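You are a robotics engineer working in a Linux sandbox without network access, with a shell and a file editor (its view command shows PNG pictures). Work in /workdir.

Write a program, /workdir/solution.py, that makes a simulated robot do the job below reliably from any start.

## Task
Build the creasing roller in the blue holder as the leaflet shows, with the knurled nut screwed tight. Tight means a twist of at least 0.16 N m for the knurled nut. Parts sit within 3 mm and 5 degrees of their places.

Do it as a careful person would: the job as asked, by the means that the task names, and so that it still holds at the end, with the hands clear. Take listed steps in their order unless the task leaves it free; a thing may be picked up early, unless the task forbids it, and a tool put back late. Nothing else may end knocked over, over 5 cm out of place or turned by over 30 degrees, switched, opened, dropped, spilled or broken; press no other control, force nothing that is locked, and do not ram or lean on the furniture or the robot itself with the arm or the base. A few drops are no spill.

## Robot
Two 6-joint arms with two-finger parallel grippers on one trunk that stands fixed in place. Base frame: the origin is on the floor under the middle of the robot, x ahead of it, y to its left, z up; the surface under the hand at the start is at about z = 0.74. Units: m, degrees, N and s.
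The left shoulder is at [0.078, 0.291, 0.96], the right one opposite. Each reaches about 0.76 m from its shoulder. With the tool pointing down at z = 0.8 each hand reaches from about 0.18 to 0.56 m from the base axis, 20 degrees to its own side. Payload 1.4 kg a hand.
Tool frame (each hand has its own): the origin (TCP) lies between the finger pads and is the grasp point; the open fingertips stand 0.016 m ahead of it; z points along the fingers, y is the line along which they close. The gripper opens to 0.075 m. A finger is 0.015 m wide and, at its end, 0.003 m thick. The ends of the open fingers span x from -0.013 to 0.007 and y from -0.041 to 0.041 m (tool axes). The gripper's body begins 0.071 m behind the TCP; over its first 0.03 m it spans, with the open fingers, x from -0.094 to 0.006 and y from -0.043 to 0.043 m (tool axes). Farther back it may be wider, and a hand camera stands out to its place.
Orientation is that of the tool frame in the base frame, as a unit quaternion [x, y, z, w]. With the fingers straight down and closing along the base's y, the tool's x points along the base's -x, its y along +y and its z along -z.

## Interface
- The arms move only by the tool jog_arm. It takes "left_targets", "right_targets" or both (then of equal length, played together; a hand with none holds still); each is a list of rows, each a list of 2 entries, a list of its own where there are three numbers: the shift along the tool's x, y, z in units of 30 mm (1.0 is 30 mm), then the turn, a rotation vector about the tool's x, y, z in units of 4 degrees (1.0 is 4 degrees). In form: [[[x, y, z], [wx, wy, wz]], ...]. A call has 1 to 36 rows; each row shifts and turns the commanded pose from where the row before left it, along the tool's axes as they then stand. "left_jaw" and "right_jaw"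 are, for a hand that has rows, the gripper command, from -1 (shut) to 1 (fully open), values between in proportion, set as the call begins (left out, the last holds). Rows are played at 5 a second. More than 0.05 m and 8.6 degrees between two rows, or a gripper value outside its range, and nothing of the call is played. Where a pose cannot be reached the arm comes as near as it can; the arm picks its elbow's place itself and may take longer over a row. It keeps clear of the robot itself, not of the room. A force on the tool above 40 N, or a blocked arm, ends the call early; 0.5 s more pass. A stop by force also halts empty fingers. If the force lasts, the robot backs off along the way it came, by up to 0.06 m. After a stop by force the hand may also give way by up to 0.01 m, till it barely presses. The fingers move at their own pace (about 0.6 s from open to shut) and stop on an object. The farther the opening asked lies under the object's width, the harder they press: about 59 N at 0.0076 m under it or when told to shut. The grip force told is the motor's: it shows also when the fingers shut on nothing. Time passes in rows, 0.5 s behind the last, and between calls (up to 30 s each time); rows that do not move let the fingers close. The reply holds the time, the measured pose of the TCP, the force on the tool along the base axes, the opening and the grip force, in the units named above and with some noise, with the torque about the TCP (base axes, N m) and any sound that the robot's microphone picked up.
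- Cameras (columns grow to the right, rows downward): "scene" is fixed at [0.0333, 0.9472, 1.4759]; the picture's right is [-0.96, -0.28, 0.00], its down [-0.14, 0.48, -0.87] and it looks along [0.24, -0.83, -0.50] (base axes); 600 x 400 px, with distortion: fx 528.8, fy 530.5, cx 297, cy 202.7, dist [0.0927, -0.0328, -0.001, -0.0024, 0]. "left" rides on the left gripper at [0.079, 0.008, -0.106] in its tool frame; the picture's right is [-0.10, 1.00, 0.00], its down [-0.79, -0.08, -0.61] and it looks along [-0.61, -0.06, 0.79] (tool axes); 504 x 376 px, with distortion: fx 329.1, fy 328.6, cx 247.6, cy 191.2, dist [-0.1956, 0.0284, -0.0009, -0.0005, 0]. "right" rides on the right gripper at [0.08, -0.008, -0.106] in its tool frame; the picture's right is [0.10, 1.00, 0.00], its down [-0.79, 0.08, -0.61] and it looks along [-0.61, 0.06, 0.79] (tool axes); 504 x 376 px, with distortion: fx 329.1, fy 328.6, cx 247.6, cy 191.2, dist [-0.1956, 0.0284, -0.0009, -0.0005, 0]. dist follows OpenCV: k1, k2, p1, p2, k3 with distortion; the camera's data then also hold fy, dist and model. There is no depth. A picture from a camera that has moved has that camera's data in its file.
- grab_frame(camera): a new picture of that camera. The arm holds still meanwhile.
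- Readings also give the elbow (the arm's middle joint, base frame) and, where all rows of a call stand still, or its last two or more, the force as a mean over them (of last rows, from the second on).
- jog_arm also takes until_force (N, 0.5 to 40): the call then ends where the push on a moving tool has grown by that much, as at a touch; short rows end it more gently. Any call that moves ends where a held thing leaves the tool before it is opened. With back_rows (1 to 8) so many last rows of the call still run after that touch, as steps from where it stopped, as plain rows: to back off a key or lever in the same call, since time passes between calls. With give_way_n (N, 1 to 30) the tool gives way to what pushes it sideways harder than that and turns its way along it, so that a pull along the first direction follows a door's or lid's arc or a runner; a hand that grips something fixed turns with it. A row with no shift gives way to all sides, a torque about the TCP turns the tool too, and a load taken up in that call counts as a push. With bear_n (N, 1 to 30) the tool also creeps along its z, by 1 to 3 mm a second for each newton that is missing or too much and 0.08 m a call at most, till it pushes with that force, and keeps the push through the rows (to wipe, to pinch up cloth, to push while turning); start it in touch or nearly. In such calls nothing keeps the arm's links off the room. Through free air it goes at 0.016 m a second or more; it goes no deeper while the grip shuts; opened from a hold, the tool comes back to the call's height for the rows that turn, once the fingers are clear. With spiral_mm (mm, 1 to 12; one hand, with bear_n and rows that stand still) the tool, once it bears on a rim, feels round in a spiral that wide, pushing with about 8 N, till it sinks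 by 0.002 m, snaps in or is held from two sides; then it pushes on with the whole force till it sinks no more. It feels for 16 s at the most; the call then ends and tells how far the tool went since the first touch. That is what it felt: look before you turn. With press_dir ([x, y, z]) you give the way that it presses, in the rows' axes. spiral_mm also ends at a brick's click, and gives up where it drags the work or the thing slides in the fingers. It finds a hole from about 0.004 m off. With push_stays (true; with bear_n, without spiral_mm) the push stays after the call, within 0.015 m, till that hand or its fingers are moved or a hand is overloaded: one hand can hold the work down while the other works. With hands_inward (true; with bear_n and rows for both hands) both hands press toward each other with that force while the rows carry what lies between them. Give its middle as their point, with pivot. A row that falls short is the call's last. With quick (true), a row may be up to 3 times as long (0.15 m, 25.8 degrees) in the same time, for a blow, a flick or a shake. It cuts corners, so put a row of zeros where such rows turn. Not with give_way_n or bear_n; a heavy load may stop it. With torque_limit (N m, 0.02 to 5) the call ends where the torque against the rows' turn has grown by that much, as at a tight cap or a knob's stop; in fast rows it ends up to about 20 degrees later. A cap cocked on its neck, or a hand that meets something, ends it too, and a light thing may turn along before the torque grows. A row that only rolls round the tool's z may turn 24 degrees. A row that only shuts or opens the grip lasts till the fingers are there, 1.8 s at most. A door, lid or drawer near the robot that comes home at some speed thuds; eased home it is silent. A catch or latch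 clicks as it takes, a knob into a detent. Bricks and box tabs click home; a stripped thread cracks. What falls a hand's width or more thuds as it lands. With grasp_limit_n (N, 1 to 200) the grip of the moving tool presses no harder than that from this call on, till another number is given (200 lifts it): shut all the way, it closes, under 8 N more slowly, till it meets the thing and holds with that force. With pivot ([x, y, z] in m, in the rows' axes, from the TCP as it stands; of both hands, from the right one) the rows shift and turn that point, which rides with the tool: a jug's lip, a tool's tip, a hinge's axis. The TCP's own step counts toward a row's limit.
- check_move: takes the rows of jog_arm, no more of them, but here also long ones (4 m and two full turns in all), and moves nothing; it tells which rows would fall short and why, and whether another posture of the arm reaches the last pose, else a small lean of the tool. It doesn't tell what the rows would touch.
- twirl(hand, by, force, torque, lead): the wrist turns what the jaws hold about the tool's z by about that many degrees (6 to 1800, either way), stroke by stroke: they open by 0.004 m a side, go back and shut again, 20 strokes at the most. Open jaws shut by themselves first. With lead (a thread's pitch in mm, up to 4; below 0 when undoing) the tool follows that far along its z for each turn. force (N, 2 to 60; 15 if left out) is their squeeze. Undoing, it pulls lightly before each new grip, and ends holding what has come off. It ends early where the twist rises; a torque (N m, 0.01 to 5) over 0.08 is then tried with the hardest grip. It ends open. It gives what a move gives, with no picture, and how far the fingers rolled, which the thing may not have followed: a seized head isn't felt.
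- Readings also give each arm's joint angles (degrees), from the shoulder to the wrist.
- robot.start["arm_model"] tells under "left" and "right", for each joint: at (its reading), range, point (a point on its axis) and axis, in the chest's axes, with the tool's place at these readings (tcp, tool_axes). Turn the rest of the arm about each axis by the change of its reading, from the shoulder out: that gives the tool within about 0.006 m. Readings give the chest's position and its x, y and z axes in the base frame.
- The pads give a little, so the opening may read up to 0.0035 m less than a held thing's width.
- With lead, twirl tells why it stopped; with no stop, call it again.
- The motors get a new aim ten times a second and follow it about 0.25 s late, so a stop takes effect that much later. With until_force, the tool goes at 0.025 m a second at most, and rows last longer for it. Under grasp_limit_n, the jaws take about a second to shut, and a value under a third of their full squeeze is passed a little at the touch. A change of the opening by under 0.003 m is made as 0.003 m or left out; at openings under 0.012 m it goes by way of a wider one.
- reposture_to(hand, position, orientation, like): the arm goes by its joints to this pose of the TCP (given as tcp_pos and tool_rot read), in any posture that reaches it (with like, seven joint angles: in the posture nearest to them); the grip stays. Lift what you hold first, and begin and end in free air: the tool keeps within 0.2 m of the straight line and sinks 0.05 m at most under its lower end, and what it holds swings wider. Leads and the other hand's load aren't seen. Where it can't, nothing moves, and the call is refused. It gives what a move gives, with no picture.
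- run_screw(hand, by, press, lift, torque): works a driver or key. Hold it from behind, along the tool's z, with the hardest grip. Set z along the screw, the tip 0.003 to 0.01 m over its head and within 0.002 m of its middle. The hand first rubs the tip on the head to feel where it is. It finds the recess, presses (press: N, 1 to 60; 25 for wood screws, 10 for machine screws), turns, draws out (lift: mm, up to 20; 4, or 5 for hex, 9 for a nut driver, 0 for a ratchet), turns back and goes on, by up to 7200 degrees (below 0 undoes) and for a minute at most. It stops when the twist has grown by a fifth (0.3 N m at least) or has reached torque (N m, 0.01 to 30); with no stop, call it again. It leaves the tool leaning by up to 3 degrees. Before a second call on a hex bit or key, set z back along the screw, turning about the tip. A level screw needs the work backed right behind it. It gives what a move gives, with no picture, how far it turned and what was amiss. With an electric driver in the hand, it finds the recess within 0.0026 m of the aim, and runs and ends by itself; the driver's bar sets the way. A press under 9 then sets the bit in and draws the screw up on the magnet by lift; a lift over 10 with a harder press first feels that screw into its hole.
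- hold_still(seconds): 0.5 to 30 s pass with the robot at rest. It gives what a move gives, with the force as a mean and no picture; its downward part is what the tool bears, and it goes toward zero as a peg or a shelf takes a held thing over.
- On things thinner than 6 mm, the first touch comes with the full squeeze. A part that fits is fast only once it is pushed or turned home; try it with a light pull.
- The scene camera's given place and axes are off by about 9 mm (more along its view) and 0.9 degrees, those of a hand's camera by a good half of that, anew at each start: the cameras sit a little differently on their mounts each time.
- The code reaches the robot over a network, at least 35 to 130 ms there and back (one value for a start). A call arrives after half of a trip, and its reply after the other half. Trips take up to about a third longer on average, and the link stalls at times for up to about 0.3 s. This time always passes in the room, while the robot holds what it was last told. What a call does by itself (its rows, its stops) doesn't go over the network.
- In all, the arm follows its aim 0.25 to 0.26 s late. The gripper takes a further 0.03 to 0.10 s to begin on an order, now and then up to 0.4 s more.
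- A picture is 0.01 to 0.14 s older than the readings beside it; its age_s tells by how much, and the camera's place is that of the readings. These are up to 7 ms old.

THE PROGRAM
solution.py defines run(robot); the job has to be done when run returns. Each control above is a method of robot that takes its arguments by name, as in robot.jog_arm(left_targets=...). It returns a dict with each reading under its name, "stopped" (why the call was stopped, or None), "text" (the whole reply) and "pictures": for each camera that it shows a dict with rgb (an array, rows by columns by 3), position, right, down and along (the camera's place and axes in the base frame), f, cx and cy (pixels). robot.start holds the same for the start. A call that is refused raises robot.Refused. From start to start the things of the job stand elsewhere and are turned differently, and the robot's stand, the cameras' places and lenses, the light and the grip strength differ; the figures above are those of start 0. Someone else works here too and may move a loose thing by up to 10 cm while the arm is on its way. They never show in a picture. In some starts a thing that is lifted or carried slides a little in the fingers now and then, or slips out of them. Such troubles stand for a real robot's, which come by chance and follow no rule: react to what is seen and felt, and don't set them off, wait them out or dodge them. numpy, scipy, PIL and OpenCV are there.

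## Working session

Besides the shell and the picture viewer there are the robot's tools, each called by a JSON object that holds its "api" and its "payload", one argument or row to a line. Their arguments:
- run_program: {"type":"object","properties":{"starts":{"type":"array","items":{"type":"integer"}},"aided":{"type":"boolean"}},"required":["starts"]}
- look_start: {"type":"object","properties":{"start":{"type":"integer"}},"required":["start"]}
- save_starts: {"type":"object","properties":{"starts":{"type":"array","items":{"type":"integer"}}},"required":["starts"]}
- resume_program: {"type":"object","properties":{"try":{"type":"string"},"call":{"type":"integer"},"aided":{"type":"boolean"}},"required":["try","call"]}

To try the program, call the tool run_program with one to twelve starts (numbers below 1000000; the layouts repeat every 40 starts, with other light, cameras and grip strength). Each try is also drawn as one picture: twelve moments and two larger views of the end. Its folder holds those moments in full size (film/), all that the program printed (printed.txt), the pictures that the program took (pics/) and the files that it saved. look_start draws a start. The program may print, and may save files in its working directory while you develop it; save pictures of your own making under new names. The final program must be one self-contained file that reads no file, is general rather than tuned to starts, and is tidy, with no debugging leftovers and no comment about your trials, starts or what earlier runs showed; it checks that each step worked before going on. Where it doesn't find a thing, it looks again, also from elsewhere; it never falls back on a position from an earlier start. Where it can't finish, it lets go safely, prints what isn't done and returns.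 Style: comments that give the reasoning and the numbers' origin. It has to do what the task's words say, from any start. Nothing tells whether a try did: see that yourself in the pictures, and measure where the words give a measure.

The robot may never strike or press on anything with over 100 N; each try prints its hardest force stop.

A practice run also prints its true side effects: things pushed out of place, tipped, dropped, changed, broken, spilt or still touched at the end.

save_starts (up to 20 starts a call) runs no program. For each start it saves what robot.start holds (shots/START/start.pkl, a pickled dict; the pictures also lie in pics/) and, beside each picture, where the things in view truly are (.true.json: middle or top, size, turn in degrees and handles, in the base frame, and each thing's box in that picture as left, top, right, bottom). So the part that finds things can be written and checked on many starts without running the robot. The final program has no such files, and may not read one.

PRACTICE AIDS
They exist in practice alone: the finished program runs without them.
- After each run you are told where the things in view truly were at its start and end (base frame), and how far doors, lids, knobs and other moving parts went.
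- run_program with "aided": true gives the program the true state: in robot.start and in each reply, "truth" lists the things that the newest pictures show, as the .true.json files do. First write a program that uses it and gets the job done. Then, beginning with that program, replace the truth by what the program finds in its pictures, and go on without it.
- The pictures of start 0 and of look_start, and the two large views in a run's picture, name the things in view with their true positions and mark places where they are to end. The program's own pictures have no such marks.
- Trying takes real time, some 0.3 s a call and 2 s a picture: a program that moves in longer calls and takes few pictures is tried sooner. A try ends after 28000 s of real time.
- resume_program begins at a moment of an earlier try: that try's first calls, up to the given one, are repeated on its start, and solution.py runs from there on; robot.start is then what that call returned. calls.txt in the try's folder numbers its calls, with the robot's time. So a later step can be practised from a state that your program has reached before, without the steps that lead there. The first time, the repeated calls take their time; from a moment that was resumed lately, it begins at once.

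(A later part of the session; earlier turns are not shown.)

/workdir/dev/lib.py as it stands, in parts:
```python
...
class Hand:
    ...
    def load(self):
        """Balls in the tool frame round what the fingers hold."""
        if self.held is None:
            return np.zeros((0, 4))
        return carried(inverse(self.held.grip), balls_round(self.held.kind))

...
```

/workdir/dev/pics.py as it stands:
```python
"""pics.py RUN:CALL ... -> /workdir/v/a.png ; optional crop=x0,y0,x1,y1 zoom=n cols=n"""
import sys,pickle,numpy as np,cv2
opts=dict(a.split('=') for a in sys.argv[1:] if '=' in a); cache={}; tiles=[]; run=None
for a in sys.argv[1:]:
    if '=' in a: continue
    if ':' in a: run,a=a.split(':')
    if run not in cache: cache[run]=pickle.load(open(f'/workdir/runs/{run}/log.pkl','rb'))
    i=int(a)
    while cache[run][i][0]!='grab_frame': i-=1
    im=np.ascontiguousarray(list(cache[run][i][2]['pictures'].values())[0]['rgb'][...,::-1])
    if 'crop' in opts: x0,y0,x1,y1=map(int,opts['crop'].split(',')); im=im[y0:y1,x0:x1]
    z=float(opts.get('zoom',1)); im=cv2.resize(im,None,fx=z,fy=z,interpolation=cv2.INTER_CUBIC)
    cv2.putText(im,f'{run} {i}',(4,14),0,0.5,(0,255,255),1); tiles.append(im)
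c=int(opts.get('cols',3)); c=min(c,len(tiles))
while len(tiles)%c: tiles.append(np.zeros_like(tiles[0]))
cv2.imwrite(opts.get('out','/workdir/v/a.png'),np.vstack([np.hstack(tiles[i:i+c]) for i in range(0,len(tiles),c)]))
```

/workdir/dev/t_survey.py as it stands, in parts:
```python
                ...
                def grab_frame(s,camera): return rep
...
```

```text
truly, at the start (base frame, m): steel spindle middle [0.562, 0.164, 0.824], turned -68.0 degrees; feed wheel middle [0.371, 0.094, 0.749], turned -133.0 degrees; short spacer middle [0.322, -0.017, 0.748], turned -73.0 degrees; creasing wheel middle [0.496, -0.112, 0.747], turned -5.0 degrees; long spacer middle [0.443, 0.23, 0.756], turned 69.0 degrees; creasing wheel middle [0.563, -0.001, 0.747], turned -100.0 degrees; steel collar middle [0.442, 0.172, 0.746], turned 159.0 degrees; knurled nut middle [0.417, -0.118, 0.747], turned -114.0 degrees; gusset envelope right flap middle [0.399, 0.431, 0.741], turned to -0.0 degrees (shut 90.0, open 0.0); gusset envelope right gusset middle [0.399, 0.46, 0.741], turned to -0.0 degrees (shut 90.0, open 0.0); spindle block middle [0.562, 0.164, 0.755], turned -68.0 degrees; gusset envelope bottom flap middle [0.283, 0.55, 0.741], turned to 0.0 degrees (shut 90.0, open 0.0); gusset envelope bottom gusset middle [0.331, 0.55, 0.741], turned to 0.0 degrees (shut 90.0, open 0.0); gusset envelope middle [0.399, 0.55, 0.741], turned -90.0 degrees; gusset envelope top gusset middle [0.469, 0.55, 0.741], turned to 0.0 degrees (shut 90.0, open 0.0); gusset envelope top flap middle [0.505, 0.55, 0.741], turned to 0.0 degrees (shut 90.0, open 0.0)
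truly, at the end (base frame, m): steel spindle middle [0.437, 0.05, 0.828], turned -93.0 degrees; feed wheel middle [0.437, 0.05, 0.789], turned -138.0 degrees; short spacer middle [0.437, 0.05, 0.806], turned -60.0 degrees; creasing wheel middle [0.437, 0.05, 0.867], turned 10.0 degrees; long spacer middle [0.437, 0.05, 0.844], turned 40.0 degrees; creasing wheel middle [0.436, 0.05, 0.821], turned -93.0 degrees; steel collar middle [0.437, 0.049, 0.88], turned 139.0 degrees; knurled nut middle [0.437, 0.05, 0.894], turned -102.0 degrees; gusset envelope right flap middle [0.399, 0.431, 0.741], turned to -0.0 degrees (shut 90.0, open 0.0); gusset envelope right gusset middle [0.399, 0.46, 0.741], turned to -0.0 degrees (shut 90.0, open 0.0); gusset envelope bottom flap middle [0.283, 0.55, 0.741], turned to 0.0 degrees (shut 90.0, open 0.0); gusset envelope middle [0.399, 0.55, 0.741], turned -90.0 degrees; gusset envelope top gusset middle [0.469, 0.55, 0.741], turned to 0.0 degrees (shut 90.0, open 0.0); gusset envelope top flap middle [0.505, 0.55, 0.741], turned to 0.0 degrees (shut 90.0, open 0.0); gusset envelope tab middle [0.542, 0.55, 0.741], turned to 0.0 degrees (shut 90.0, open 0.0); spindle block middle [0.561, 0.164, 0.755], turned -68.0 degrees
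truly, parts that move: gusset envelope right flap turns from 90 (shut) to 0 (open) degrees: -0 at the start, -0 to -0 on the way, -0 at the end; gusset envelope right gusset turns from 90 (shut) to 0 (open) degrees: -0 at the start, -0 to -0 on the way, -0 at the end; gusset envelope bottom flap turns from 90 (shut) to 0 (open) degrees: 0 at the start, 0 to 0 on the way, 0 at the end; gusset envelope bottom gusset turns from 90 (shut) to 0 (open) degrees: 0 at the start, 0 to 0 on the way, 0 at the end; gusset envelope top gusset turns from 90 (shut) to 0 (open) degrees: 0 at the start, 0 to 0 on the way, 0 at the end; gusset envelope top flap turns from 90 (shut) to 0 (open) degrees: 0 at the start, 0 to 0 on the way, 0 at the end; gusset envelope tab turns from 90 (shut) to 0 (open) degrees: 0 at the start, 0 to 0 on the way, 0 at the end; gusset envelope left gusset turns from 90 (shut) to 0 (open) degrees: -0 at the start, -0 to -0 on the way, -0 at the end
The creasing roller is built and its nut is tight.

start 1097: the program ran to its end; ended at 934 s after 543 calls; force stops 0; side effects: none; picture: runs/041_start1097/film.png
truly, at the start (base frame, m): steel spindle middle [0.574, 0.199, 0.824], turned -89.0 degrees; feed wheel middle [0.45, 0.353, 0.749], turned -92.0 degrees; short spacer middle [0.456, -0.213, 0.748], turned -24.0 degrees; creasing wheel middle [0.507, -0.13, 0.747], turned 86.0 degrees; long spacer middle [0.329, 0.201, 0.756], turned 148.0 degrees; creasing wheel middle [0.564, 0.049, 0.747], turned -42.0 degrees; steel collar middle [0.529, -0.031, 0.746], turned -172.0 degrees; knurled nut middle [0.426, 0.099, 0.747], turned 38.0 degrees; spindle block middle [0.574, 0.199, 0.755], turned -89.0 degrees; gusset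 envelope right flap middle [0.449, 0.431, 0.741], turned to -0.0 degrees (shut 90.0, open 0.0); gusset envelope right gusset middle [0.449, 0.46, 0.741], turned to -0.0 degrees (shut 90.0, open 0.0)
truly, at the end (base frame, m): steel spindle middle [0.487, 0.05, 0.828], turned -93.0 degrees; feed wheel middle [0.487, 0.05, 0.789], turned -134.0 degrees; short spacer middle [0.486, 0.05, 0.806], turned -1.0 degrees; creasing wheel middle [0.487, 0.05, 0.867], turned 101.0 degrees; long spacer middle [0.487, 0.05, 0.844], turned 129.0 degrees; creasing wheel middle [0.487, 0.05, 0.821], turned -49.0 degrees; steel collar middle [0.487, 0.05, 0.88], turned -157.0 degrees; knurled nut middle [0.487, 0.05, 0.894], turned 123.0 degrees; gusset envelope right flap middle [0.449, 0.431, 0.741], turned to -0.0 degrees (shut 90.0, open 0.0); gusset envelope right gusset middle [0.449, 0.46, 0.741], turned to -0.0 degrees (shut 90.0, open 0.0); gusset envelope middle [0.449, 0.55, 0.741], turned -90.0 degrees; gusset envelope top gusset middle [0.519, 0.55, 0.741], turned to 0.0 degrees (shut 90.0, open 0.0); gusset envelope top flap middle [0.554, 0.55, 0.741], turned to 0.0 degrees (shut 90.0, open 0.0); spindle block middle [0.568, 0.199, 0.755], turned -89.0 degrees
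truly, parts that move: gusset envelope right flap turns from 90 (shut) to 0 (open) degrees: -0 at the start, -0 to -0 on the way, -0 at the end; gusset envelope right gusset turns from 90 (shut) to 0 (open) degrees: -0 at the start, -0 to -0 on the way, -0 at the end; gusset envelope bottom flap turns from 90 (shut) to 0 (open) degrees: 0 at the start, 0 to 0 on the way, 0 at the end; gusset envelope bottom gusset turns from 90 (shut) to 0 (open) degrees: 0 at the start, 0 to 0 on the way, 0 at the end; gusset envelope top gusset turns from 90 (shut) to 0 (open) degrees: 0 at the start, 0 to 0 on the way, 0 at the end; gusset envelope top flap turns from 90 (shut) to 0 (open) degrees: 0 at the start, 0 to 0 on the way, 0 at the end; gusset envelope tab turns from 90 (shut) to 0 (open) degrees: 0 at the start, 0 to 0 on the way, 0 at the end; gusset envelope left gusset turns from 90 (shut) to 0 (open) degrees: -0 at the start, -0 to -0 on the way, -0 at the end
The creasing roller is built and its nut is tight.

start 1103: the program ran to its end; ended at 874 s after 486 calls; force stops 0; side effects: none; picture: runs/041_start1103/film.png
truly, at the start (base frame, m): steel spindle middle [0.469, 0.129, 0.824], turned -61.0 degrees; feed wheel middle [0.568, 0.073, 0.749], turned 46.0 degrees; short spacer middle [0.362, 0.026, 0.748], turned -136.0 degrees; creasing wheel middle [0.552, -0.327, 0.747], turned 146.0 degrees; long spacer middle [0.596, -0.036, 0.756], turned 80.0 degrees; creasing wheel middle [0.431, 0.008, 0.747], turned -128.0 degrees; steel collar middle [0.325, -0.254, 0.746], turned -11.0 degrees; knurled nut middle [0.545, -0.237, 0.747], turned 108.0 degrees; spindle block middle [0.469, 0.129, 0.755], turned -61.0 degrees;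 gusset envelope right flap middle [0.449, 0.331, 0.741], turned to -0.0 degrees (shut 90.0, open 0.0); gusset envelope right gusset middle [0.449, 0.36, 0.741], turned to -0.0 degrees (shut 90.0, open 0.0)
truly, at the end (base frame, m): steel spindle middle [0.487, -0.05, 0.828], turned -93.0 degrees; feed wheel middle [0.486, -0.05, 0.789], turned 29.0 degrees; short spacer middle [0.487, -0.05, 0.806], turned -152.0 degrees; creasing wheel middle [0.486, -0.05, 0.867], turned 177.0 degrees; long spacer middle [0.487, -0.049, 0.844], turned 66.0 degrees; creasing wheel middle [0.487, -0.05, 0.821], turned -132.0 degrees; steel collar middle [0.487, -0.05, 0.88], turned -7.0 degrees; knurled nut middle [0.487, -0.05, 0.894], turned 128.0 degrees; gusset envelope right gusset middle [0.449, 0.36, 0.741], turned to -0.0 degrees (shut 90.0, open 0.0); gusset envelope right flap middle [0.449, 0.331, 0.741], turned to -0.0 degrees (shut 90.0, open 0.0); gusset envelope middle [0.449, 0.45, 0.741], turned -90.0 degrees; gusset envelope top gusset middle [0.519, 0.45, 0.741], turned to 0.0 degrees (shut 90.0, open 0.0); gusset envelope top flap middle [0.554, 0.45, 0.741], turned to 0.0 degrees (shut 90.0, open 0.0); spindle block middle [0.464, 0.131, 0.755], turned -61.0 degrees
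truly, parts that move: gusset envelope right flap turns from 90 (shut) to 0 (open) degrees: -0 at the start, -0 to -0 on the way, -0 at the end; gusset envelope right gusset turns from 90 (shut) to 0 (open) degrees: -0 at the start, -0 to -0 on the way, -0 at the end; gusset envelope bottom flap turns from 90 (shut) to 0 (open) degrees: 0 at the start, 0 to 0 on the way, 0 at the end; gusset envelope bottom gusset turns from 90 (shut) to 0 (open) degrees: 0 at the start, 0 to 0 on the way, 0 at the end; gusset envelope top gusset turns from 90 (shut) to 0 (open) degrees: 0 at the start, 0 to 0 on the way, 0 at the end; gusset envelope top flap turns from 90 (shut) to 0 (open) degrees: 0 at the start, 0 to 0 on the way, 0 at the end; gusset envelope tab turns from 90 (shut) to 0 (open) degrees: 0 at the start, 0 to 0 on the way, 0 at the end; gusset envelope left gusset turns from 90 (shut) to 0 (open) degrees: -0 at the start, -0 to -0 on the way, -0 at the end
The creasing roller is built and its nut is tight.

start 1041: the program ran to its end; ended at 1053 s after 614 calls; force stops 0; side effects: none; picture: runs/041_start1041/film.png
truly, at the start (base frame, m): steel spindle middle [0.402, 0.169, 0.824], turned -86.0 degrees; feed wheel middle [0.506, 0.25, 0.749], turned 68.0 degrees; short spacer middle [0.546, -0.07, 0.748], turned -156.0 degrees; creasing wheel middle [0.416, -0.106, 0.747], turned -75.0 degrees; long spacer middle [0.536, 0.094, 0.756], turned 58.0 degrees; creasing wheel middle [0.645, -0.024, 0.747], turned -140.0 degrees; steel collar middle [0.456, 0.082, 0.746], turned -6.0 degrees; knurled nut middle [0.401, 0.09, 0.747], turned -148.0 degrees; spindle block middle [0.402, 0.169, 0.755], turned -86.0 degrees; gusset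 envelope right flap middle [0.449, 0.381, 0.741], turned to -0.0 degrees (shut 90.0, open 0.0); gusset envelope right gusset middle [0.449, 0.41, 0.741], turned to -0.0 degrees (shut 90.0, open 0.0); gusset envelope bottom flap middle [0.333, 0.5, 0.741], turned to 0.0 degrees (shut 90.0, open 0.0); gusset envelope bottom gusset middle [0.381, 0.5, 0.741], turned to 0.0 degrees (shut 90.0, open 0.0); gusset envelope middle [0.449, 0.5, 0.741], turned -90.0 degrees; gusset envelope top gusset middle [0.519, 0.5, 0.741], turned to 0.0 degrees (shut 90.0, open 0.0); gusset envelope top flap middle [0.554, 0.5, 0.741], turned to 0.0 degrees (shut 90.0, open 0.0)
truly, at the end (base frame, m): steel spindle middle [0.487, 0.0, 0.828], turned -93.0 degrees; feed wheel middle [0.487, 0.0, 0.789], turned 36.0 degrees; short spacer middle [0.487, 0.0, 0.806], turned -156.0 degrees; creasing wheel middle [0.487, 0.0, 0.821], turned -77.0 degrees; long spacer middle [0.487, 0.0, 0.844], turned 27.0 degrees; creasing wheel middle [0.487, 0.0, 0.867], turned -119.0 degrees; steel collar middle [0.487, 0.0, 0.88], turned -81.0 degrees; knurled nut middle [0.487, 0.0, 0.894], turned -125.0 degrees; gusset envelope bottom flap middle [0.333, 0.5, 0.741], turned to 0.0 degrees (shut 90.0, open 0.0); gusset envelope bottom gusset middle [0.381, 0.5, 0.741], turned to 0.0 degrees (shut 90.0, open 0.0); gusset envelope right flap middle [0.449, 0.381, 0.741], turned to -0.0 degrees (shut 90.0, open 0.0); gusset envelope right gusset middle [0.449, 0.41, 0.741], turned to -0.0 degrees (shut 90.0, open 0.0); gusset envelope middle [0.449, 0.5, 0.741], turned -90.0 degrees; spindle block middle [0.397, 0.17, 0.755], turned -86.0 degrees; gusset envelope left gusset middle [0.449, 0.59, 0.741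], turned to -0.0 degrees (shut 90.0, open 0.0); gusset envelope top gusset middle [0.519, 0.5, 0.741], turned to 0.0 degrees (shut 90.0, open 0.0)
truly, parts that move: gusset envelope right flap turns from 90 (shut) to 0 (open) degrees: -0 at the start, -0 to -0 on the way, -0 at the end; gusset envelope right gusset turns from 90 (shut) to 0 (open) degrees: -0 at the start, -0 to -0 on the way, -0 at the end; gusset envelope bottom flap turns from 90 (shut) to 0 (open) degrees: 0 at the start, 0 to 0 on the way, 0 at the end; gusset envelope bottom gusset turns from 90 (shut) to 0 (open) degrees: 0 at the start, 0 to 0 on the way, 0 at the end; gusset envelope top gusset turns from 90 (shut) to 0 (open) degrees: 0 at the start, 0 to 0 on the way, 0 at the end; gusset envelope top flap turns from 90 (shut) to 0 (open) degrees: 0 at the start, 0 to 0 on the way, 0 at the end; gusset envelope left gusset turns from 90 (shut) to 0 (open) degrees: -0 at the start, -0 to -0 on the way, -0 at the end; gusset envelope left flap turns from 90 (shut) to 0 (open) degrees: -0 at the start, -0 to -0 on the way, -0 at the end
Trying again: the creasing wheel slipped out of the fingers.
Trying again: the creasing wheel slipped out of the fingers.
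Trying again: the creasing wheel slipped out of the fingers.
The creasing roller is built and its nut is tight.

start 1091: the program ran to its end; ended at 782 s after 459 calls; force stops 0; side effects: none; picture: runs/041_start1091/film.png
truly, at the start (base frame, m): steel spindle middle [0.491, 0.232, 0.824], turned -99.0 degrees; feed wheel middle [0.377, 0.017, 0.749], turned -104.0 degrees; short spacer middle [0.306, 0.112, 0.748], turned 38.0 degrees; creasing wheel middle [0.469, -0.097, 0.747], turned 64.0 degrees; long spacer middle [0.281, 0.202, 0.756], turned 41.0 degrees; creasing wheel middle [0.5, -0.233, 0.747], turned 91.0 degrees; steel collar middle [0.511, 0.021, 0.746], turned 97.0 degrees; knurled nut middle [0.4, -0.161, 0.747], turned -150.0 degrees; spindle block middle [0.491, 0.232, 0.755], turned -99.0 degrees; gusset envelope right flap middle [0.399, 0.481, 0.741], turned to -0.0 degrees (shut 90.0, open 0.0); gusset envelope right gusset middle [0.399, 0.51, 0.741], turned to -0.0 degrees (shut 90.0, open 0.0); gusset envelope bottom flap middle [0.283, 0.6, 0.741], turned to 0.0 degrees (shut 90.0, open 0.0); leaflet middle [0.648, 0.131, 0.873], turned -89.0 degrees; gusset envelope bottom gusset middle [0.331, 0.6, 0.741], turned to 0.0 degrees (shut 90.0, open 0.0); gusset envelope middle [0.399, 0.6, 0.741], turned -90.0 degrees
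truly, at the end (base frame, m): steel spindle middle [0.437, 0.1, 0.828], turned -93.0 degrees; feed wheel middle [0.437, 0.1, 0.789], turned -78.0 degrees; short spacer middle [0.437, 0.1, 0.806], turned 47.0 degrees; creasing wheel middle [0.437, 0.1, 0.821], turned 76.0 degrees; long spacer middle [0.437, 0.1, 0.844], turned 64.0 degrees; creasing wheel middle [0.437, 0.101, 0.867], turned 120.0 degrees; steel collar middle [0.437, 0.1, 0.88], turned 67.0 degrees; knurled nut middle [0.437, 0.1, 0.894], turned -131.0 degrees; gusset envelope right flap middle [0.399, 0.481, 0.741], turned to -0.0 degrees (shut 90.0, open 0.0); gusset envelope right gusset middle [0.399, 0.51, 0.741], turned to -0.0 degrees (shut 90.0, open 0.0); gusset envelope bottom flap middle [0.283, 0.6, 0.741], turned to 0.0 degrees (shut 90.0, open 0.0); gusset envelope bottom gusset middle [0.331, 0.6, 0.741], turned to 0.0 degrees (shut 90.0, open 0.0); gusset envelope middle [0.399, 0.6, 0.741], turned -90.0 degrees; spindle block middle [0.487, 0.233, 0.755], turned -99.0 degrees; gusset envelope top gusset middle [0.469, 0.6, 0.741], turned to 0.0 degrees (shut 90.0, open 0.0); gusset envelope top flap middle [0.504, 0.6, 0.741], turned to 0.0 degrees (shut 90.0, open 0.0)
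truly, parts that move: gusset envelope right flap turns from 90 (shut) to 0 (open) degrees: -0 at the start, -0 to -0 on the way, -0 at the end; gusset envelope right gusset turns from 90 (shut) to 0 (open) degrees: -0 at the start, -0 to -0 on the way, -0 at the end; gusset envelope bottom flap turns from 90 (shut) to 0 (open) degrees: 0 at the start, 0 to 0 on the way, 0 at the end; gusset envelope bottom gusset turns from 90 (shut) to 0 (open) degrees: 0 at the start, 0 to 0 on the way, 0 at the end; gusset envelope top gusset turns from 90 (shut) to 0 (open) degrees: 0 at the start, 0 to 0 on the way, 0 at the end; gusset envelope top flap turns from 90 (shut) to 0 (open) degrees: 0 at the start, 0 to 0 on the way, 0 at the end; gusset envelope tab turns from 90 (shut) to 0 (open) degrees: 0 at the start, 0 to 0 on the way, 0 at the end; gusset envelope left gusset turns from 90 (shut) to 0 (open) degrees: -0 at the start, -0 to -0 on the way, -0 at the end
The creasing roller is built and its nut is tight.

start 1018: the program ran to its end; ended at 1056 s after 566 calls; force stops 0; side effects: none; picture: runs/041_start1018/film.png
truly, at the start (base frame, m): steel spindle middle [0.457, 0.147, 0.824], turned -88.0 degrees; feed wheel middle [0.331, 0.166, 0.749], turned 117.0 degrees; short spacer middle [0.559, -0.152, 0.748], turned -92.0 degrees; creasing wheel middle [0.517, -0.009, 0.747], turned 38.0 degrees; long spacer middle [0.365, 0.243, 0.756], turned -115.0 degrees; creasing wheel middle [0.489, 0.067, 0.747], turned -85.0 degrees; steel collar middle [0.204, -0.006, 0.746], turned 21.0 degrees; knurled nut middle [0.305, 0.049, 0.747], turned 63.0 degrees; spindle block middle [0.457, 0.147, 0.755], turned -88.0 degrees; gusset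 envelope right flap middle [0.349, 0.381, 0.741], turned to -0.0 degrees (shut 90.0, open 0.0); gusset envelope right gusset middle [0.349, 0.41, 0.741], turned to -0.0 degrees (shut 90.0, open 0.0); gusset envelope bottom gusset middle [0.281, 0.5, 0.741], turned to 0.0 degrees (shut 90.0, open 0.0); gusset envelope middle [0.349, 0.5, 0.741], turned -90.0 degrees; gusset envelope bottom flap middle [0.233, 0.5, 0.741], turned to 0.0 degrees (shut 90.0, open 0.0); gusset envelope top gusset middle [0.419, 0.5, 0.741], turned to 0.0 degrees (shut 90.0, open 0.0); gusset envelope top flap middle [0.455, 0.5, 0.741], turned to 0.0 degrees (shut 90.0, open 0.0)
truly, at the end (base frame, m): steel spindle middle [0.387, 0.0, 0.828], turned -93.0 degrees; feed wheel middle [0.387, 0.0, 0.789], turned 96.0 degrees; short spacer middle [0.387, 0.0, 0.806], turned -84.0 degrees; creasing wheel middle [0.387, 0.0, 0.867], turned 43.0 degrees; long spacer middle [0.387, 0.0, 0.844], turned -153.0 degrees; creasing wheel middle [0.388, 0.0, 0.821], turned -89.0 degrees; steel collar middle [0.387, 0.0, 0.88], turned -30.0 degrees; knurled nut middle [0.387, 0.0, 0.894], turned 47.0 degrees; gusset envelope right flap middle [0.349, 0.381, 0.741], turned to -0.0 degrees (shut 90.0, open 0.0); gusset envelope right gusset middle [0.349, 0.41, 0.741], turned to -0.0 degrees (shut 90.0, open 0.0); gusset envelope middle [0.349, 0.5, 0.741], turned -90.0 degrees; gusset envelope top gusset middle [0.419, 0.5, 0.741], turned to 0.0 degrees (shut 90.0, open 0.0); gusset envelope top flap middle [0.455, 0.5, 0.741], turned to 0.0 degrees (shut 90.0, open 0.0); gusset envelope tab middle [0.492, 0.5, 0.741], turned to 0.0 degrees (shut 90.0, open 0.0); spindle block middle [0.455, 0.147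, 0.755], turned -88.0 degrees
truly, parts that move: gusset envelope right flap turns from 90 (shut) to 0 (open) degrees: -0 at the start, -0 to -0 on the way, -0 at the end; gusset envelope right gusset turns from 90 (shut) to 0 (open) degrees: -0 at the start, -0 to -0 on the way, -0 at the end; gusset envelope bottom gusset turns from 90 (shut) to 0 (open) degrees: 0 at the start, 0 to 0 on the way, 0 at the end; gusset envelope bottom flap turns from 90 (shut) to 0 (open) degrees: 0 at the start, 0 to 0 on the way, 0 at the end; gusset envelope top gusset turns from 90 (shut) to 0 (open) degrees: 0 at the start, 0 to 0 on the way, 0 at the end; gusset envelope top flap turns from 90 (shut) to 0 (open) degrees: 0 at the start, 0 to 0 on the way, 0 at the end; gusset envelope tab turns from 90 (shut) to 0 (open) degrees: 0 at the start, 0 to 0 on the way, 0 at the end; gusset envelope left gusset turns from 90 (shut) to 0 (open) degrees: -0 at the start, -0 to -0 on the way, -0 at the end
The creasing roller is built and its nut is tight.

start 1008: the program ran to its end; ended at 774 s after 469 calls; force stops 0; side effects: none; picture: runs/041_start1008/film.png
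truly, at the start (base frame, m): steel spindle middle [0.343, 0.122, 0.824], turned -107.0 degrees; feed wheel middle [0.524, -0.101, 0.749], turned 37.0 degrees; short spacer middle [0.234, -0.164, 0.748], turned -80.0 degrees; creasing wheel middle [0.288, -0.105, 0.747], turned -173.0 degrees; long spacer middle [0.428, -0.153, 0.756], turned -128.0 degrees; creasing wheel middle [0.273, 0.009, 0.747], turned -93.0 degrees; steel collar middle [0.439, 0.024, 0.746], turned -156.0 degrees; knurled nut middle [0.315, -0.29, 0.747], turned 112.0 degrees; spindle block middle [0.343, 0.122, 0.755], turned -107.0 degrees; gusset envelope right flap middle [0.349, 0.331, 0.741], turned to -0.0 degrees (shut 90.0, open 0.0); gusset envelope right gusset middle [0.349, 0.36, 0.741], turned to -0.0 degrees (shut 90.0, open 0.0); leaflet middle [0.702, -0.095, 0.873], turned -96.0 degrees; gusset envelope bottom gusset middle [0.281, 0.45, 0.741], turned to 0.0 degrees (shut 90.0, open 0.0); gusset envelope middle [0.349, 0.45, 0.741], turned -90.0 degrees; gusset envelope bottom flap middle [0.233, 0.45, 0.741], turned to 0.0 degrees (shut 90.0, open 0.0); gusset envelope top gusset middle [0.419, 0.45, 0.741], turned to 0.0 degrees (shut 90.0, open 0.0)
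truly, at the end (base frame, m): steel spindle middle [0.387, -0.05, 0.828], turned -93.0 degrees; feed wheel middle [0.386, -0.05, 0.789], turned 51.0 degrees; short spacer middle [0.386, -0.05, 0.806], turned -128.0 degrees; creasing wheel middle [0.386, -0.05, 0.821], turned 180.0 degrees; long spacer middle [0.387, -0.05, 0.844], turned -120.0 degrees; creasing wheel middle [0.387, -0.05, 0.867], turned -147.0 degrees; steel collar middle [0.387, -0.05, 0.88], turned -138.0 degrees; knurled nut middle [0.387, -0.05, 0.894], turned 144.0 degrees; spindle block middle [0.34, 0.124, 0.755], turned -107.0 degrees
truly, parts that move: gusset envelope right flap turns from 90 (shut) to 0 (open) degrees: -0 at the start, -0 to -0 on the way, -0 at the end; gusset envelope right gusset turns from 90 (shut) to 0 (open) degrees: -0 at the start, -0 to -0 on the way, -0 at the end; gusset envelope bottom gusset turns from 90 (shut) to 0 (open) degrees: 0 at the start, 0 to 0 on the way, 0 at the end; gusset envelope bottom flap turns from 90 (shut) to 0 (open) degrees: 0 at the start, 0 to 0 on the way, 0 at the end; gusset envelope top gusset turns from 90 (shut) to 0 (open) degrees: 0 at the start, 0 to 0 on the way, 0 at the end; gusset envelope top flap turns from 90 (shut) to 0 (open) degrees: 0 at the start, 0 to 0 on the way, 0 at the end; gusset envelope tab turns from 90 (shut) to 0 (open) degrees: 0 at the start, 0 to 0 on the way, 0 at the end; gusset envelope left gusset turns from 90 (shut) to 0 (open) degrees: -0 at the start, -0 to -0 on the way, -0 at the end
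The creasing roller is built and its nut is tight.

start 241: the program ran to its end; ended at 923 s after 514 calls; force stops 0; side effects: none; picture: runs/041_start241/film.png
truly, at the start (base frame, m): steel spindle middle [0.402, 0.168, 0.824], turned -86.0 degrees; feed wheel middle [0.506, 0.25, 0.749], turned 68.0 degrees; short spacer middle [0.546, -0.07, 0.748], turned -156.0 degrees; creasing wheel middle [0.416, -0.106, 0.747], turned -75.0 degrees; long spacer middle [0.536, 0.094, 0.756], turned 58.0 degrees; creasing wheel middle [0.645, -0.024, 0.747], turned -140.0 degrees; steel collar middle [0.456, 0.082, 0.746], turned -6.0 degrees; knurled nut middle [0.401, 0.09, 0.747], turned -148.0 degrees; spindle block middle [0.402, 0.168, 0.755], turned -86.0 degrees; gusset envelope right flap middle [0.449, 0.381, 0.741], turned to -0.0 degrees (shut 90.0, open 0.0); gusset envelope right gusset middle [0.449, 0.41, 0.741], turned to -0.0 degrees (shut 90.0, open 0.0); gusset envelope bottom flap middle [0.333, 0.5, 0.741], turned to 0.0 degrees (shut 90.0, open 0.0); gusset envelope bottom gusset middle [0.381, 0.5, 0.741], turned to 0.0 degrees (shut 90.0, open 0.0)
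truly, at the end (base frame, m): steel spindle middle [0.487, 0.0, 0.828], turned -93.0 degrees; feed wheel middle [0.487, 0.0, 0.789], turned 38.0 degrees; short spacer middle [0.487, -0.001, 0.806], turned -158.0 degrees; creasing wheel middle [0.487, 0.0, 0.821], turned -69.0 degrees; long spacer middle [0.487, 0.0, 0.844], turned 45.0 degrees; creasing wheel middle [0.487, 0.0, 0.867], turned -100.0 degrees; steel collar middle [0.487, 0.0, 0.88], turned -146.0 degrees; knurled nut middle [0.487, 0.0, 0.894], turned -125.0 degrees; spindle block middle [0.397, 0.17, 0.755], turned -86.0 degrees
truly, parts that move: gusset envelope right flap turns from 90 (shut) to 0 (open) degrees: -0 at the start, -0 to -0 on the way, -0 at the end; gusset envelope right gusset turns from 90 (shut) to 0 (open) degrees: -0 at the start, -0 to -0 on the way, -0 at the end; gusset envelope bottom flap turns from 90 (shut) to 0 (open) degrees: 0 at the start, 0 to 0 on the way, 0 at the end; gusset envelope bottom gusset turns from 90 (shut) to 0 (open) degrees: 0 at the start, 0 to 0 on the way, 0 at the end; gusset envelope top gusset turns from 90 (shut) to 0 (open) degrees: 0 at the start, 0 to 0 on the way, 0 at the end; gusset envelope top flap turns from 90 (shut) to 0 (open) degrees: 0 at the start, 0 to 0 on the way, 0 at the end; gusset envelope tab turns from 90 (shut) to 0 (open) degrees: 0 at the start, 0 to 0 on the way, 0 at the end; gusset envelope left gusset turns from 90 (shut) to 0 (open) degrees: -0 at the start, -0 to -0 on the way, -0 at the end
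Trying again: the creasing wheel slipped out of the fingers.
The creasing roller is built and its nut is tight.

start 242: the program ran to its end; ended at 843 s after 489 calls; force stops 0; side effects: none; picture: runs/041_start242/film.png
truly, at the start (base frame, m): steel spindle middle [0.478, 0.198, 0.824], turned -96.0 degrees; feed wheel middle [0.583, 0.308, 0.749], turned 139.0 degrees; short spacer middle [0.52, 0.014, 0.748], turned 72.0 degrees; creasing wheel middle [0.587, 0.036, 0.747], turned 38.0 degrees; long spacer middle [0.364, 0.291, 0.756], turned -38.0 degrees; creasing wheel middle [0.392, 0.112, 0.747], turned -31.0 degrees; steel collar middle [0.514, -0.092, 0.746], turned 49.0 degrees; knurled nut middle [0.582, 0.169, 0.747], turned -149.0 degrees; spindle block middle [0.478, 0.198, 0.755], turned -96.0 degrees; gusset envelope right flap middle [0.449, 0.481, 0.741], turned to -0.0 degrees (shut 90.0, open 0.0); gusset envelope right gusset middle [0.449, 0.51, 0.741], turned to -0.0 degrees (shut 90.0, open 0.0)
truly, at the end (base frame, m): steel spindle middle [0.487, 0.1, 0.828], turned -93.0 degrees; feed wheel middle [0.487, 0.1, 0.789], turned 113.0 degrees; short spacer middle [0.487, 0.1, 0.806], turned 71.0 degrees; creasing wheel middle [0.487, 0.1, 0.821], turned 8.0 degrees; long spacer middle [0.488, 0.1, 0.844], turned -64.0 degrees; creasing wheel middle [0.487, 0.1, 0.867], turned -44.0 degrees; steel collar middle [0.487, 0.1, 0.88], turned 83.0 degrees; knurled nut middle [0.487, 0.1, 0.894], turned -164.0 degrees; gusset envelope right flap middle [0.449, 0.481, 0.741], turned to -0.0 degrees (shut 90.0, open 0.0); gusset envelope right gusset middle [0.449, 0.51, 0.741], turned to -0.0 degrees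 (shut 90.0, open 0.0); spindle block middle [0.474, 0.199, 0.755], turned -96.0 degrees; gusset envelope middle [0.449, 0.6, 0.741], turned -90.0 degrees; gusset envelope top gusset middle [0.519, 0.6, 0.741], turned to 0.0 degrees (shut 90.0, open 0.0)
truly, parts that move: gusset envelope right flap turns from 90 (shut) to 0 (open) degrees: -0 at the start, -0 to -0 on the way, -0 at the end; gusset envelope right gusset turns from 90 (shut) to 0 (open) degrees: -0 at the start, -0 to -0 on the way, -0 at the end; gusset envelope top flap turns from 90 (shut) to 0 (open) degrees: 0 at the start, 0 to 0 on the way, 0 at the end; gusset envelope top gusset turns from 90 (shut) to 0 (open) degrees: 0 at the start, 0 to 0 on the way, 0 at the end; gusset envelope bottom flap turns from 90 (shut) to 0 (open) degrees: 0 at the start, 0 to 0 on the way, 0 at the end; gusset envelope bottom gusset turns from 90 (shut) to 0 (open) degrees: 0 at the start, 0 to 0 on the way, 0 at the end; gusset envelope left gusset turns from 90 (shut) to 0 (open) degrees: -0 at the start, -0 to -0 on the way, -0 at the end; gusset envelope tab turns from 90 (shut) to 0 (open) degrees: 0 at the start, 0 to 0 on the way, 0 at the end
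Trying again: the steel collar slipped out of the fingers.
Trying again: the steel collar slipped out of the fingers.
The creasing roller is built and its nut is tight.
```

```bash
cd /workdir; sed -n '/checkpoint 7/,$p' runs/041_start1110/notes.txt | cut -c1-170 | head -40; echo; grep -h "slipped out\|hunting\|not there\|on the tip" runs/041_start1018/notes.txt runs/041_start1097/notes.txt | cut -c1-60 | tr '\n' ';'
```

```text
304 checkpoint 7 None
304 knurled nut left 1.0 20 None
314   grasp 0.0297
315   held [ 0.38 -0.52  0.01  0.   -0.01] 0.9375 at [ 395.69 -135.77  740.01] [([0.397, -0.133, 0.748], 0, 164.0)]
317   stopped: stopped in row 5 (left hand): the held thing left the tool; the commanded pose is now the measured one
317 the knurled nut slipped out of the fingers
319   hunting knurled nut left
322   hunting knurled nut right
326   hunting knurled nut right
329   hunting knurled nut right
332   hunting knurled nut right
335   hunting knurled nut left
339   hunting knurled nut left
342   hunting knurled nut left
345   hunting knurled nut right
349   hunting knurled nut right
352 knurled nut right 2.0 30 None
355   second sight knurled nut False 0.6 [-2.02  0.2   0.   -0.   -0.01]
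355   not there knurled nut [ 0.43 -0.17  0.  ]
355   hunting knurled nut left
359   hunting knurled nut right
363   hunting knurled nut right
366   hunting knurled nut right
369   hunting knurled nut right
372   hunting knurled nut right
375 knurled nut right 2.0 30 None
378   second sight knurled nut False 0.6375 [-2.27 -0.03  0.   -0.    0.  ]
378   not there knurled nut [ 0.43 -0.17  0.  ]
378   hunting knurled nut left
382   hunting knurled nut right
386   hunting knurled nut right
389   hunting knurled nut right
392   hunting knurled nut right
395   hunting knurled nut right
398 knurled nut right 0.0 10 [0.32 0.01 0.74]
401   second sight knurled nut False 0.6375 [ 1.77  1.95  0.   -0.   -0.02]
401   not there knurled nut [ 0.43 -0.17  0.  ]
401   hunting knurled nut left
405   hunting knurled nut right
409   hunting knurled nut right

272   hunting steel collar left;276   hunting steel collar right;280   hunting steel collar left;284   hunting steel collar right;288   hunting steel collar right;291   hunting steel collar left;295   hunting steel collar left;301   not there steel collar [ 0.2  -0.01  0.  ];301   hunting steel collar right;305   hunting steel collar left;309   hunting steel collar left;312   hunting steel collar right;316   hunting steel collar right;319   hunting steel collar left;323   hunting steel collar right;331   not there steel collar [ 0.2  -0.01  0.  ];331   hunting steel collar right;335   hunting steel collar left;339   hunting steel collar left;342   hunting steel collar right;346   hunting steel collar right;349   hunting steel collar left;353   hunting steel collar right;320   not there knurled nut [0.43 0.1  0.  ];321   hunting knurled nut right;331   not there knurled nut [0.43 0.1  0.  ];332   hunting knurled nut right;342   not there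 knurled nut [0.43 0.1  0.  ];343   hunting knurled nut right;353   not there knurled nut [0.43 0.1  0.  ];354   hunting knurled nut right;390   on the tip;
```

```bash
cd /workdir; python dev/pics.py 041_start1110:314 322 355 401 041_start1097:320 041_start1018:301 cols=3; grep -n "knurled nut" runs/041_start1097/notes.txt | cut -c1-150 | head -24; sed -n '/checkpoint 6/,/checkpoint 7/p' runs/041_start1018/notes.txt | grep -v hunting | cut -c1-150 | head -12
```

```text
71:314 knurled nut left 2.06 30 None
72:320   second sight knurled nut True 0.8875 [-0.1  -0.45  0.   -0.   -0.03]
73:320   not there knurled nut [0.43 0.1  0.  ]
74:321   hunting knurled nut right
75:325 knurled nut left 2.07 30 None
76:331   second sight knurled nut True 0.875 [-0.67 -0.11 -0.    0.   -0.01]
77:331   not there knurled nut [0.43 0.1  0.  ]
78:332   hunting knurled nut right
79:336 knurled nut left 3.97 25 None
80:342   second sight knurled nut True 0.85 [-0.3   0.33 -0.    0.   -0.05]
81:342   not there knurled nut [0.43 0.1  0.  ]
82:343   hunting knurled nut right
83:347 knurled nut left 3.99 25 None
84:353   second sight knurled nut True 0.825 [-0.31 -0.1   0.    0.   -0.02]
85:353   not there knurled nut [0.43 0.1  0.  ]
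86:354   hunting knurled nut right
87:358 knurled nut left 5.38 20 None
98:405   sits knurled nut 1.0 1.0 [([0.487, 0.051, 0.903], 0, 126.0)]
118:540   sits knurled nut 1.0 1.0 [([0.487, 0.05, 0.894], 0, 123.0)]
272 checkpoint 6 None
284   stray feed wheel
288   stray feed wheel
298 steel collar left 3.15 -10 [ 0.28 -0.02  0.74]
301   second sight steel collar True 0.9875 [-0.34 -0.26  0.   -0.    0.04]
301   not there steel collar [ 0.2  -0.01  0.  ]
312   stray feed wheel
316   stray feed wheel
319   stray feed wheel
327 steel collar left 3.15 -10 [ 0.28 -0.02  0.74]
331   second sight steel collar True 1.0 [-0.29 -0.11  0.   -0.    0.03]
331   not there steel collar [ 0.2  -0.01  0.  ]
```

View /workdir/v/a.png

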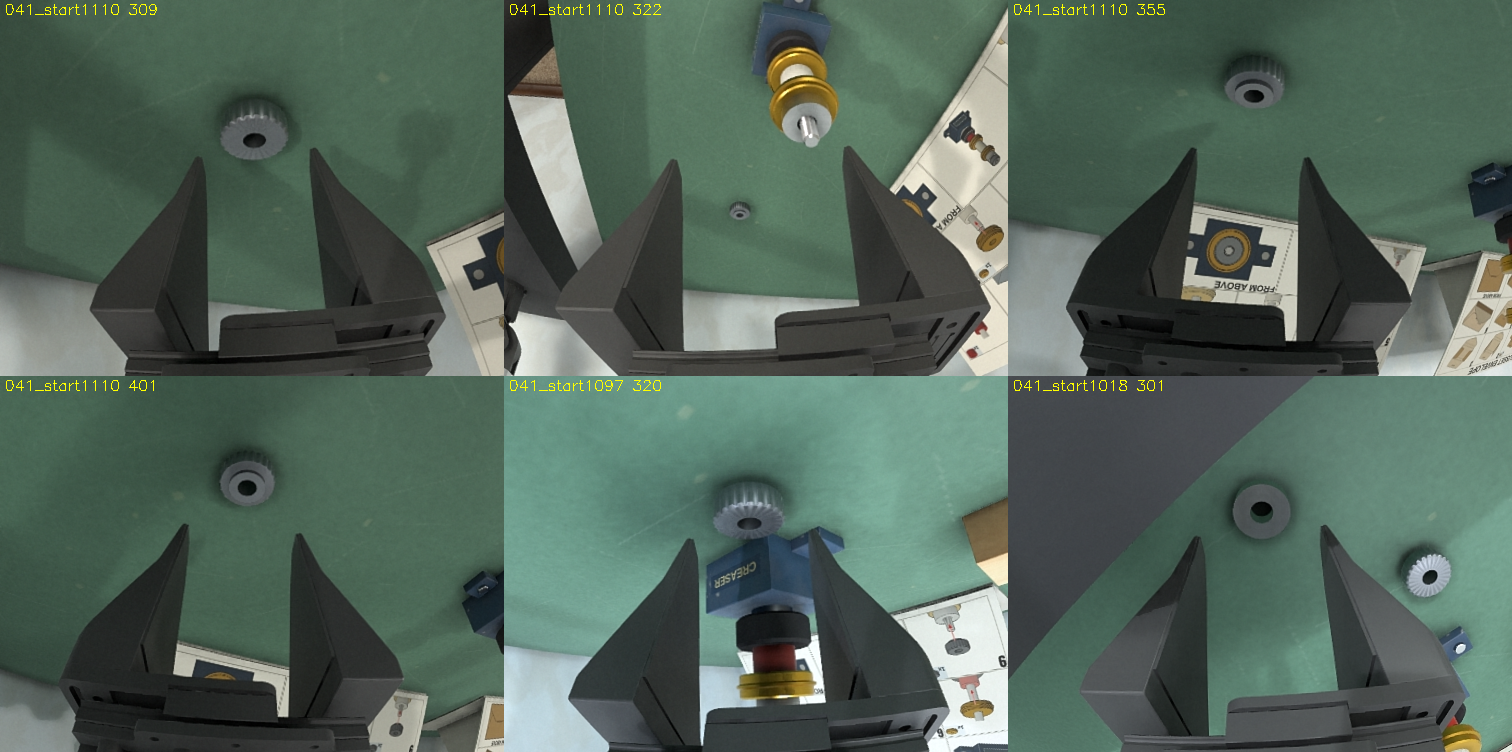

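```bash
cd /workdir; sed -n '312,320p' runs/041_start1110/calls.txt | cut -c1-170; cat > solution.py <<'E'
import pickle,sys
def run(robot):
    L=pickle.load(open('/workdir/runs/041_start1110/log.pkl','rb'))
    for i in (314,315,316,317):
        n,k,_=L[i]; k=dict(k)
        if i==314: k['grasp_limit_n']=18
        r=getattr(robot,n)(**k)
        print(i,n,r.get('left_tcp_pos'),r.get('left_opening'),r.get('left_gripper_force'),r['stopped'])
    robot.jog_arm(left_targets=[[[0,0,-0.5],[0,0,0]]]*4,left_jaw=1)
    r=robot.grab_frame(camera='left')
    print([(t['centre'],t['tilt'],t['yaw']) for t in r['truth'] if t['name']=='knurled nut'])
E
```

```text
312 463.8 s jog_arm
313 464.8 s jog_arm
314 466.4 s jog_arm
315 466.4 s grab_frame
316 468.8 s jog_arm
317 470.3 s jog_arm
318 471.7 s jog_arm
319 473.9 s jog_arm
320 474.8 s jog_arm
```

{"api": "resume_program", "payload": {
  "try": "041_start1110",
  "call": 313,
  "aided": true
}}

```text
start 1110: the program ran to its end; ended at 473 s after 6 calls; force stops 0; side effects: none; picture: runs/042_start1110/film.png
truly, at the start (base frame, m): steel spindle middle [0.364, 0.273, 0.824], turned -79.0 degrees; feed wheel middle [0.258, 0.125, 0.749], turned 86.0 degrees; short spacer middle [0.509, 0.05, 0.748], turned 177.0 degrees; creasing wheel middle [0.281, -0.037, 0.747], turned -36.0 degrees; long spacer middle [0.286, 0.193, 0.756], turned 1.0 degrees; creasing wheel middle [0.466, -0.013, 0.747], turned -106.0 degrees; steel collar middle [0.533, 0.127, 0.746], turned 159.0 degrees; knurled nut middle [0.397, -0.133, 0.747], turned 164.0 degrees; spindle block middle [0.364, 0.273, 0.755], turned -79.0 degrees; gusset envelope right flap middle [0.399, 0.481, 0.741], turned to -0.0 degrees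 (shut 90.0, open 0.0); gusset envelope right gusset middle [0.399, 0.51, 0.741], turned to -0.0 degrees (shut 90.0, open 0.0); gusset envelope bottom gusset middle [0.331, 0.6, 0.741], turned to 0.0 degrees (shut 90.0, open 0.0); gusset envelope middle [0.399, 0.6, 0.741], turned -90.0 degrees; gusset envelope bottom flap middle [0.283, 0.6, 0.741], turned to 0.0 degrees (shut 90.0, open 0.0); gusset envelope top gusset middle [0.469, 0.6, 0.741], turned to 0.0 degrees (shut 90.0, open 0.0); gusset envelope top flap middle [0.504, 0.6, 0.741], turned to 0.0 degrees (shut 90.0, open 0.0)
truly, at the end (base frame, m): steel spindle middle [0.437, 0.1, 0.828], turned -90.0 degrees; feed wheel middle [0.437, 0.1, 0.789], turned 130.0 degrees; short spacer middle [0.437, 0.101, 0.806], turned 148.0 degrees; creasing wheel middle [0.437, 0.1, 0.867], turned -9.0 degrees; creasing wheel middle [0.438, 0.1, 0.821], turned -97.0 degrees; steel collar middle [0.437, 0.1, 0.88], turned 166.0 degrees; knurled nut middle [0.388, -0.121, 0.747], turned 174.0 degrees; leaflet middle [0.744, 0.025, 0.873], turned -92.0 degrees; spindle block middle [0.362, 0.272, 0.755], turned -79.0 degrees
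truly, parts that move: gusset envelope right flap turns from 90 (shut) to 0 (open) degrees: -0 at the start, -0 to -0 on the way, -0 at the end; gusset envelope right gusset turns from 90 (shut) to 0 (open) degrees: -0 at the start, -0 to -0 on the way, -0 at the end; gusset envelope bottom gusset turns from 90 (shut) to 0 (open) degrees: 0 at the start, 0 to 0 on the way, 0 at the end; gusset envelope bottom flap turns from 90 (shut) to 0 (open) degrees: 0 at the start, 0 to 0 on the way, 0 at the end; gusset envelope top gusset turns from 90 (shut) to 0 (open) degrees: 0 at the start, 0 to 0 on the way, 0 at the end; gusset envelope top flap turns from 90 (shut) to 0 (open) degrees: 0 at the start, 0 to 0 on the way, 0 at the end; gusset envelope tab turns from 90 (shut) to 0 (open) degrees: 0 at the start, 0 to 0 on the way, 0 at the end
314 jog_arm [0.3957, -0.1313, 0.7595] 0.0302 15.9 None
315 grab_frame None None None None
316 jog_arm [0.3938, -0.1279, 0.7895] 0.0302 15.7 None
317 jog_arm [0.3748, -0.1005, 0.9423] 0.0092 0.1 stopped in row 6 (left hand): the held thing left the tool; the commanded pose is now the measured one
[([0.388, -0.121, 0.747], 0, 174.0)]
```

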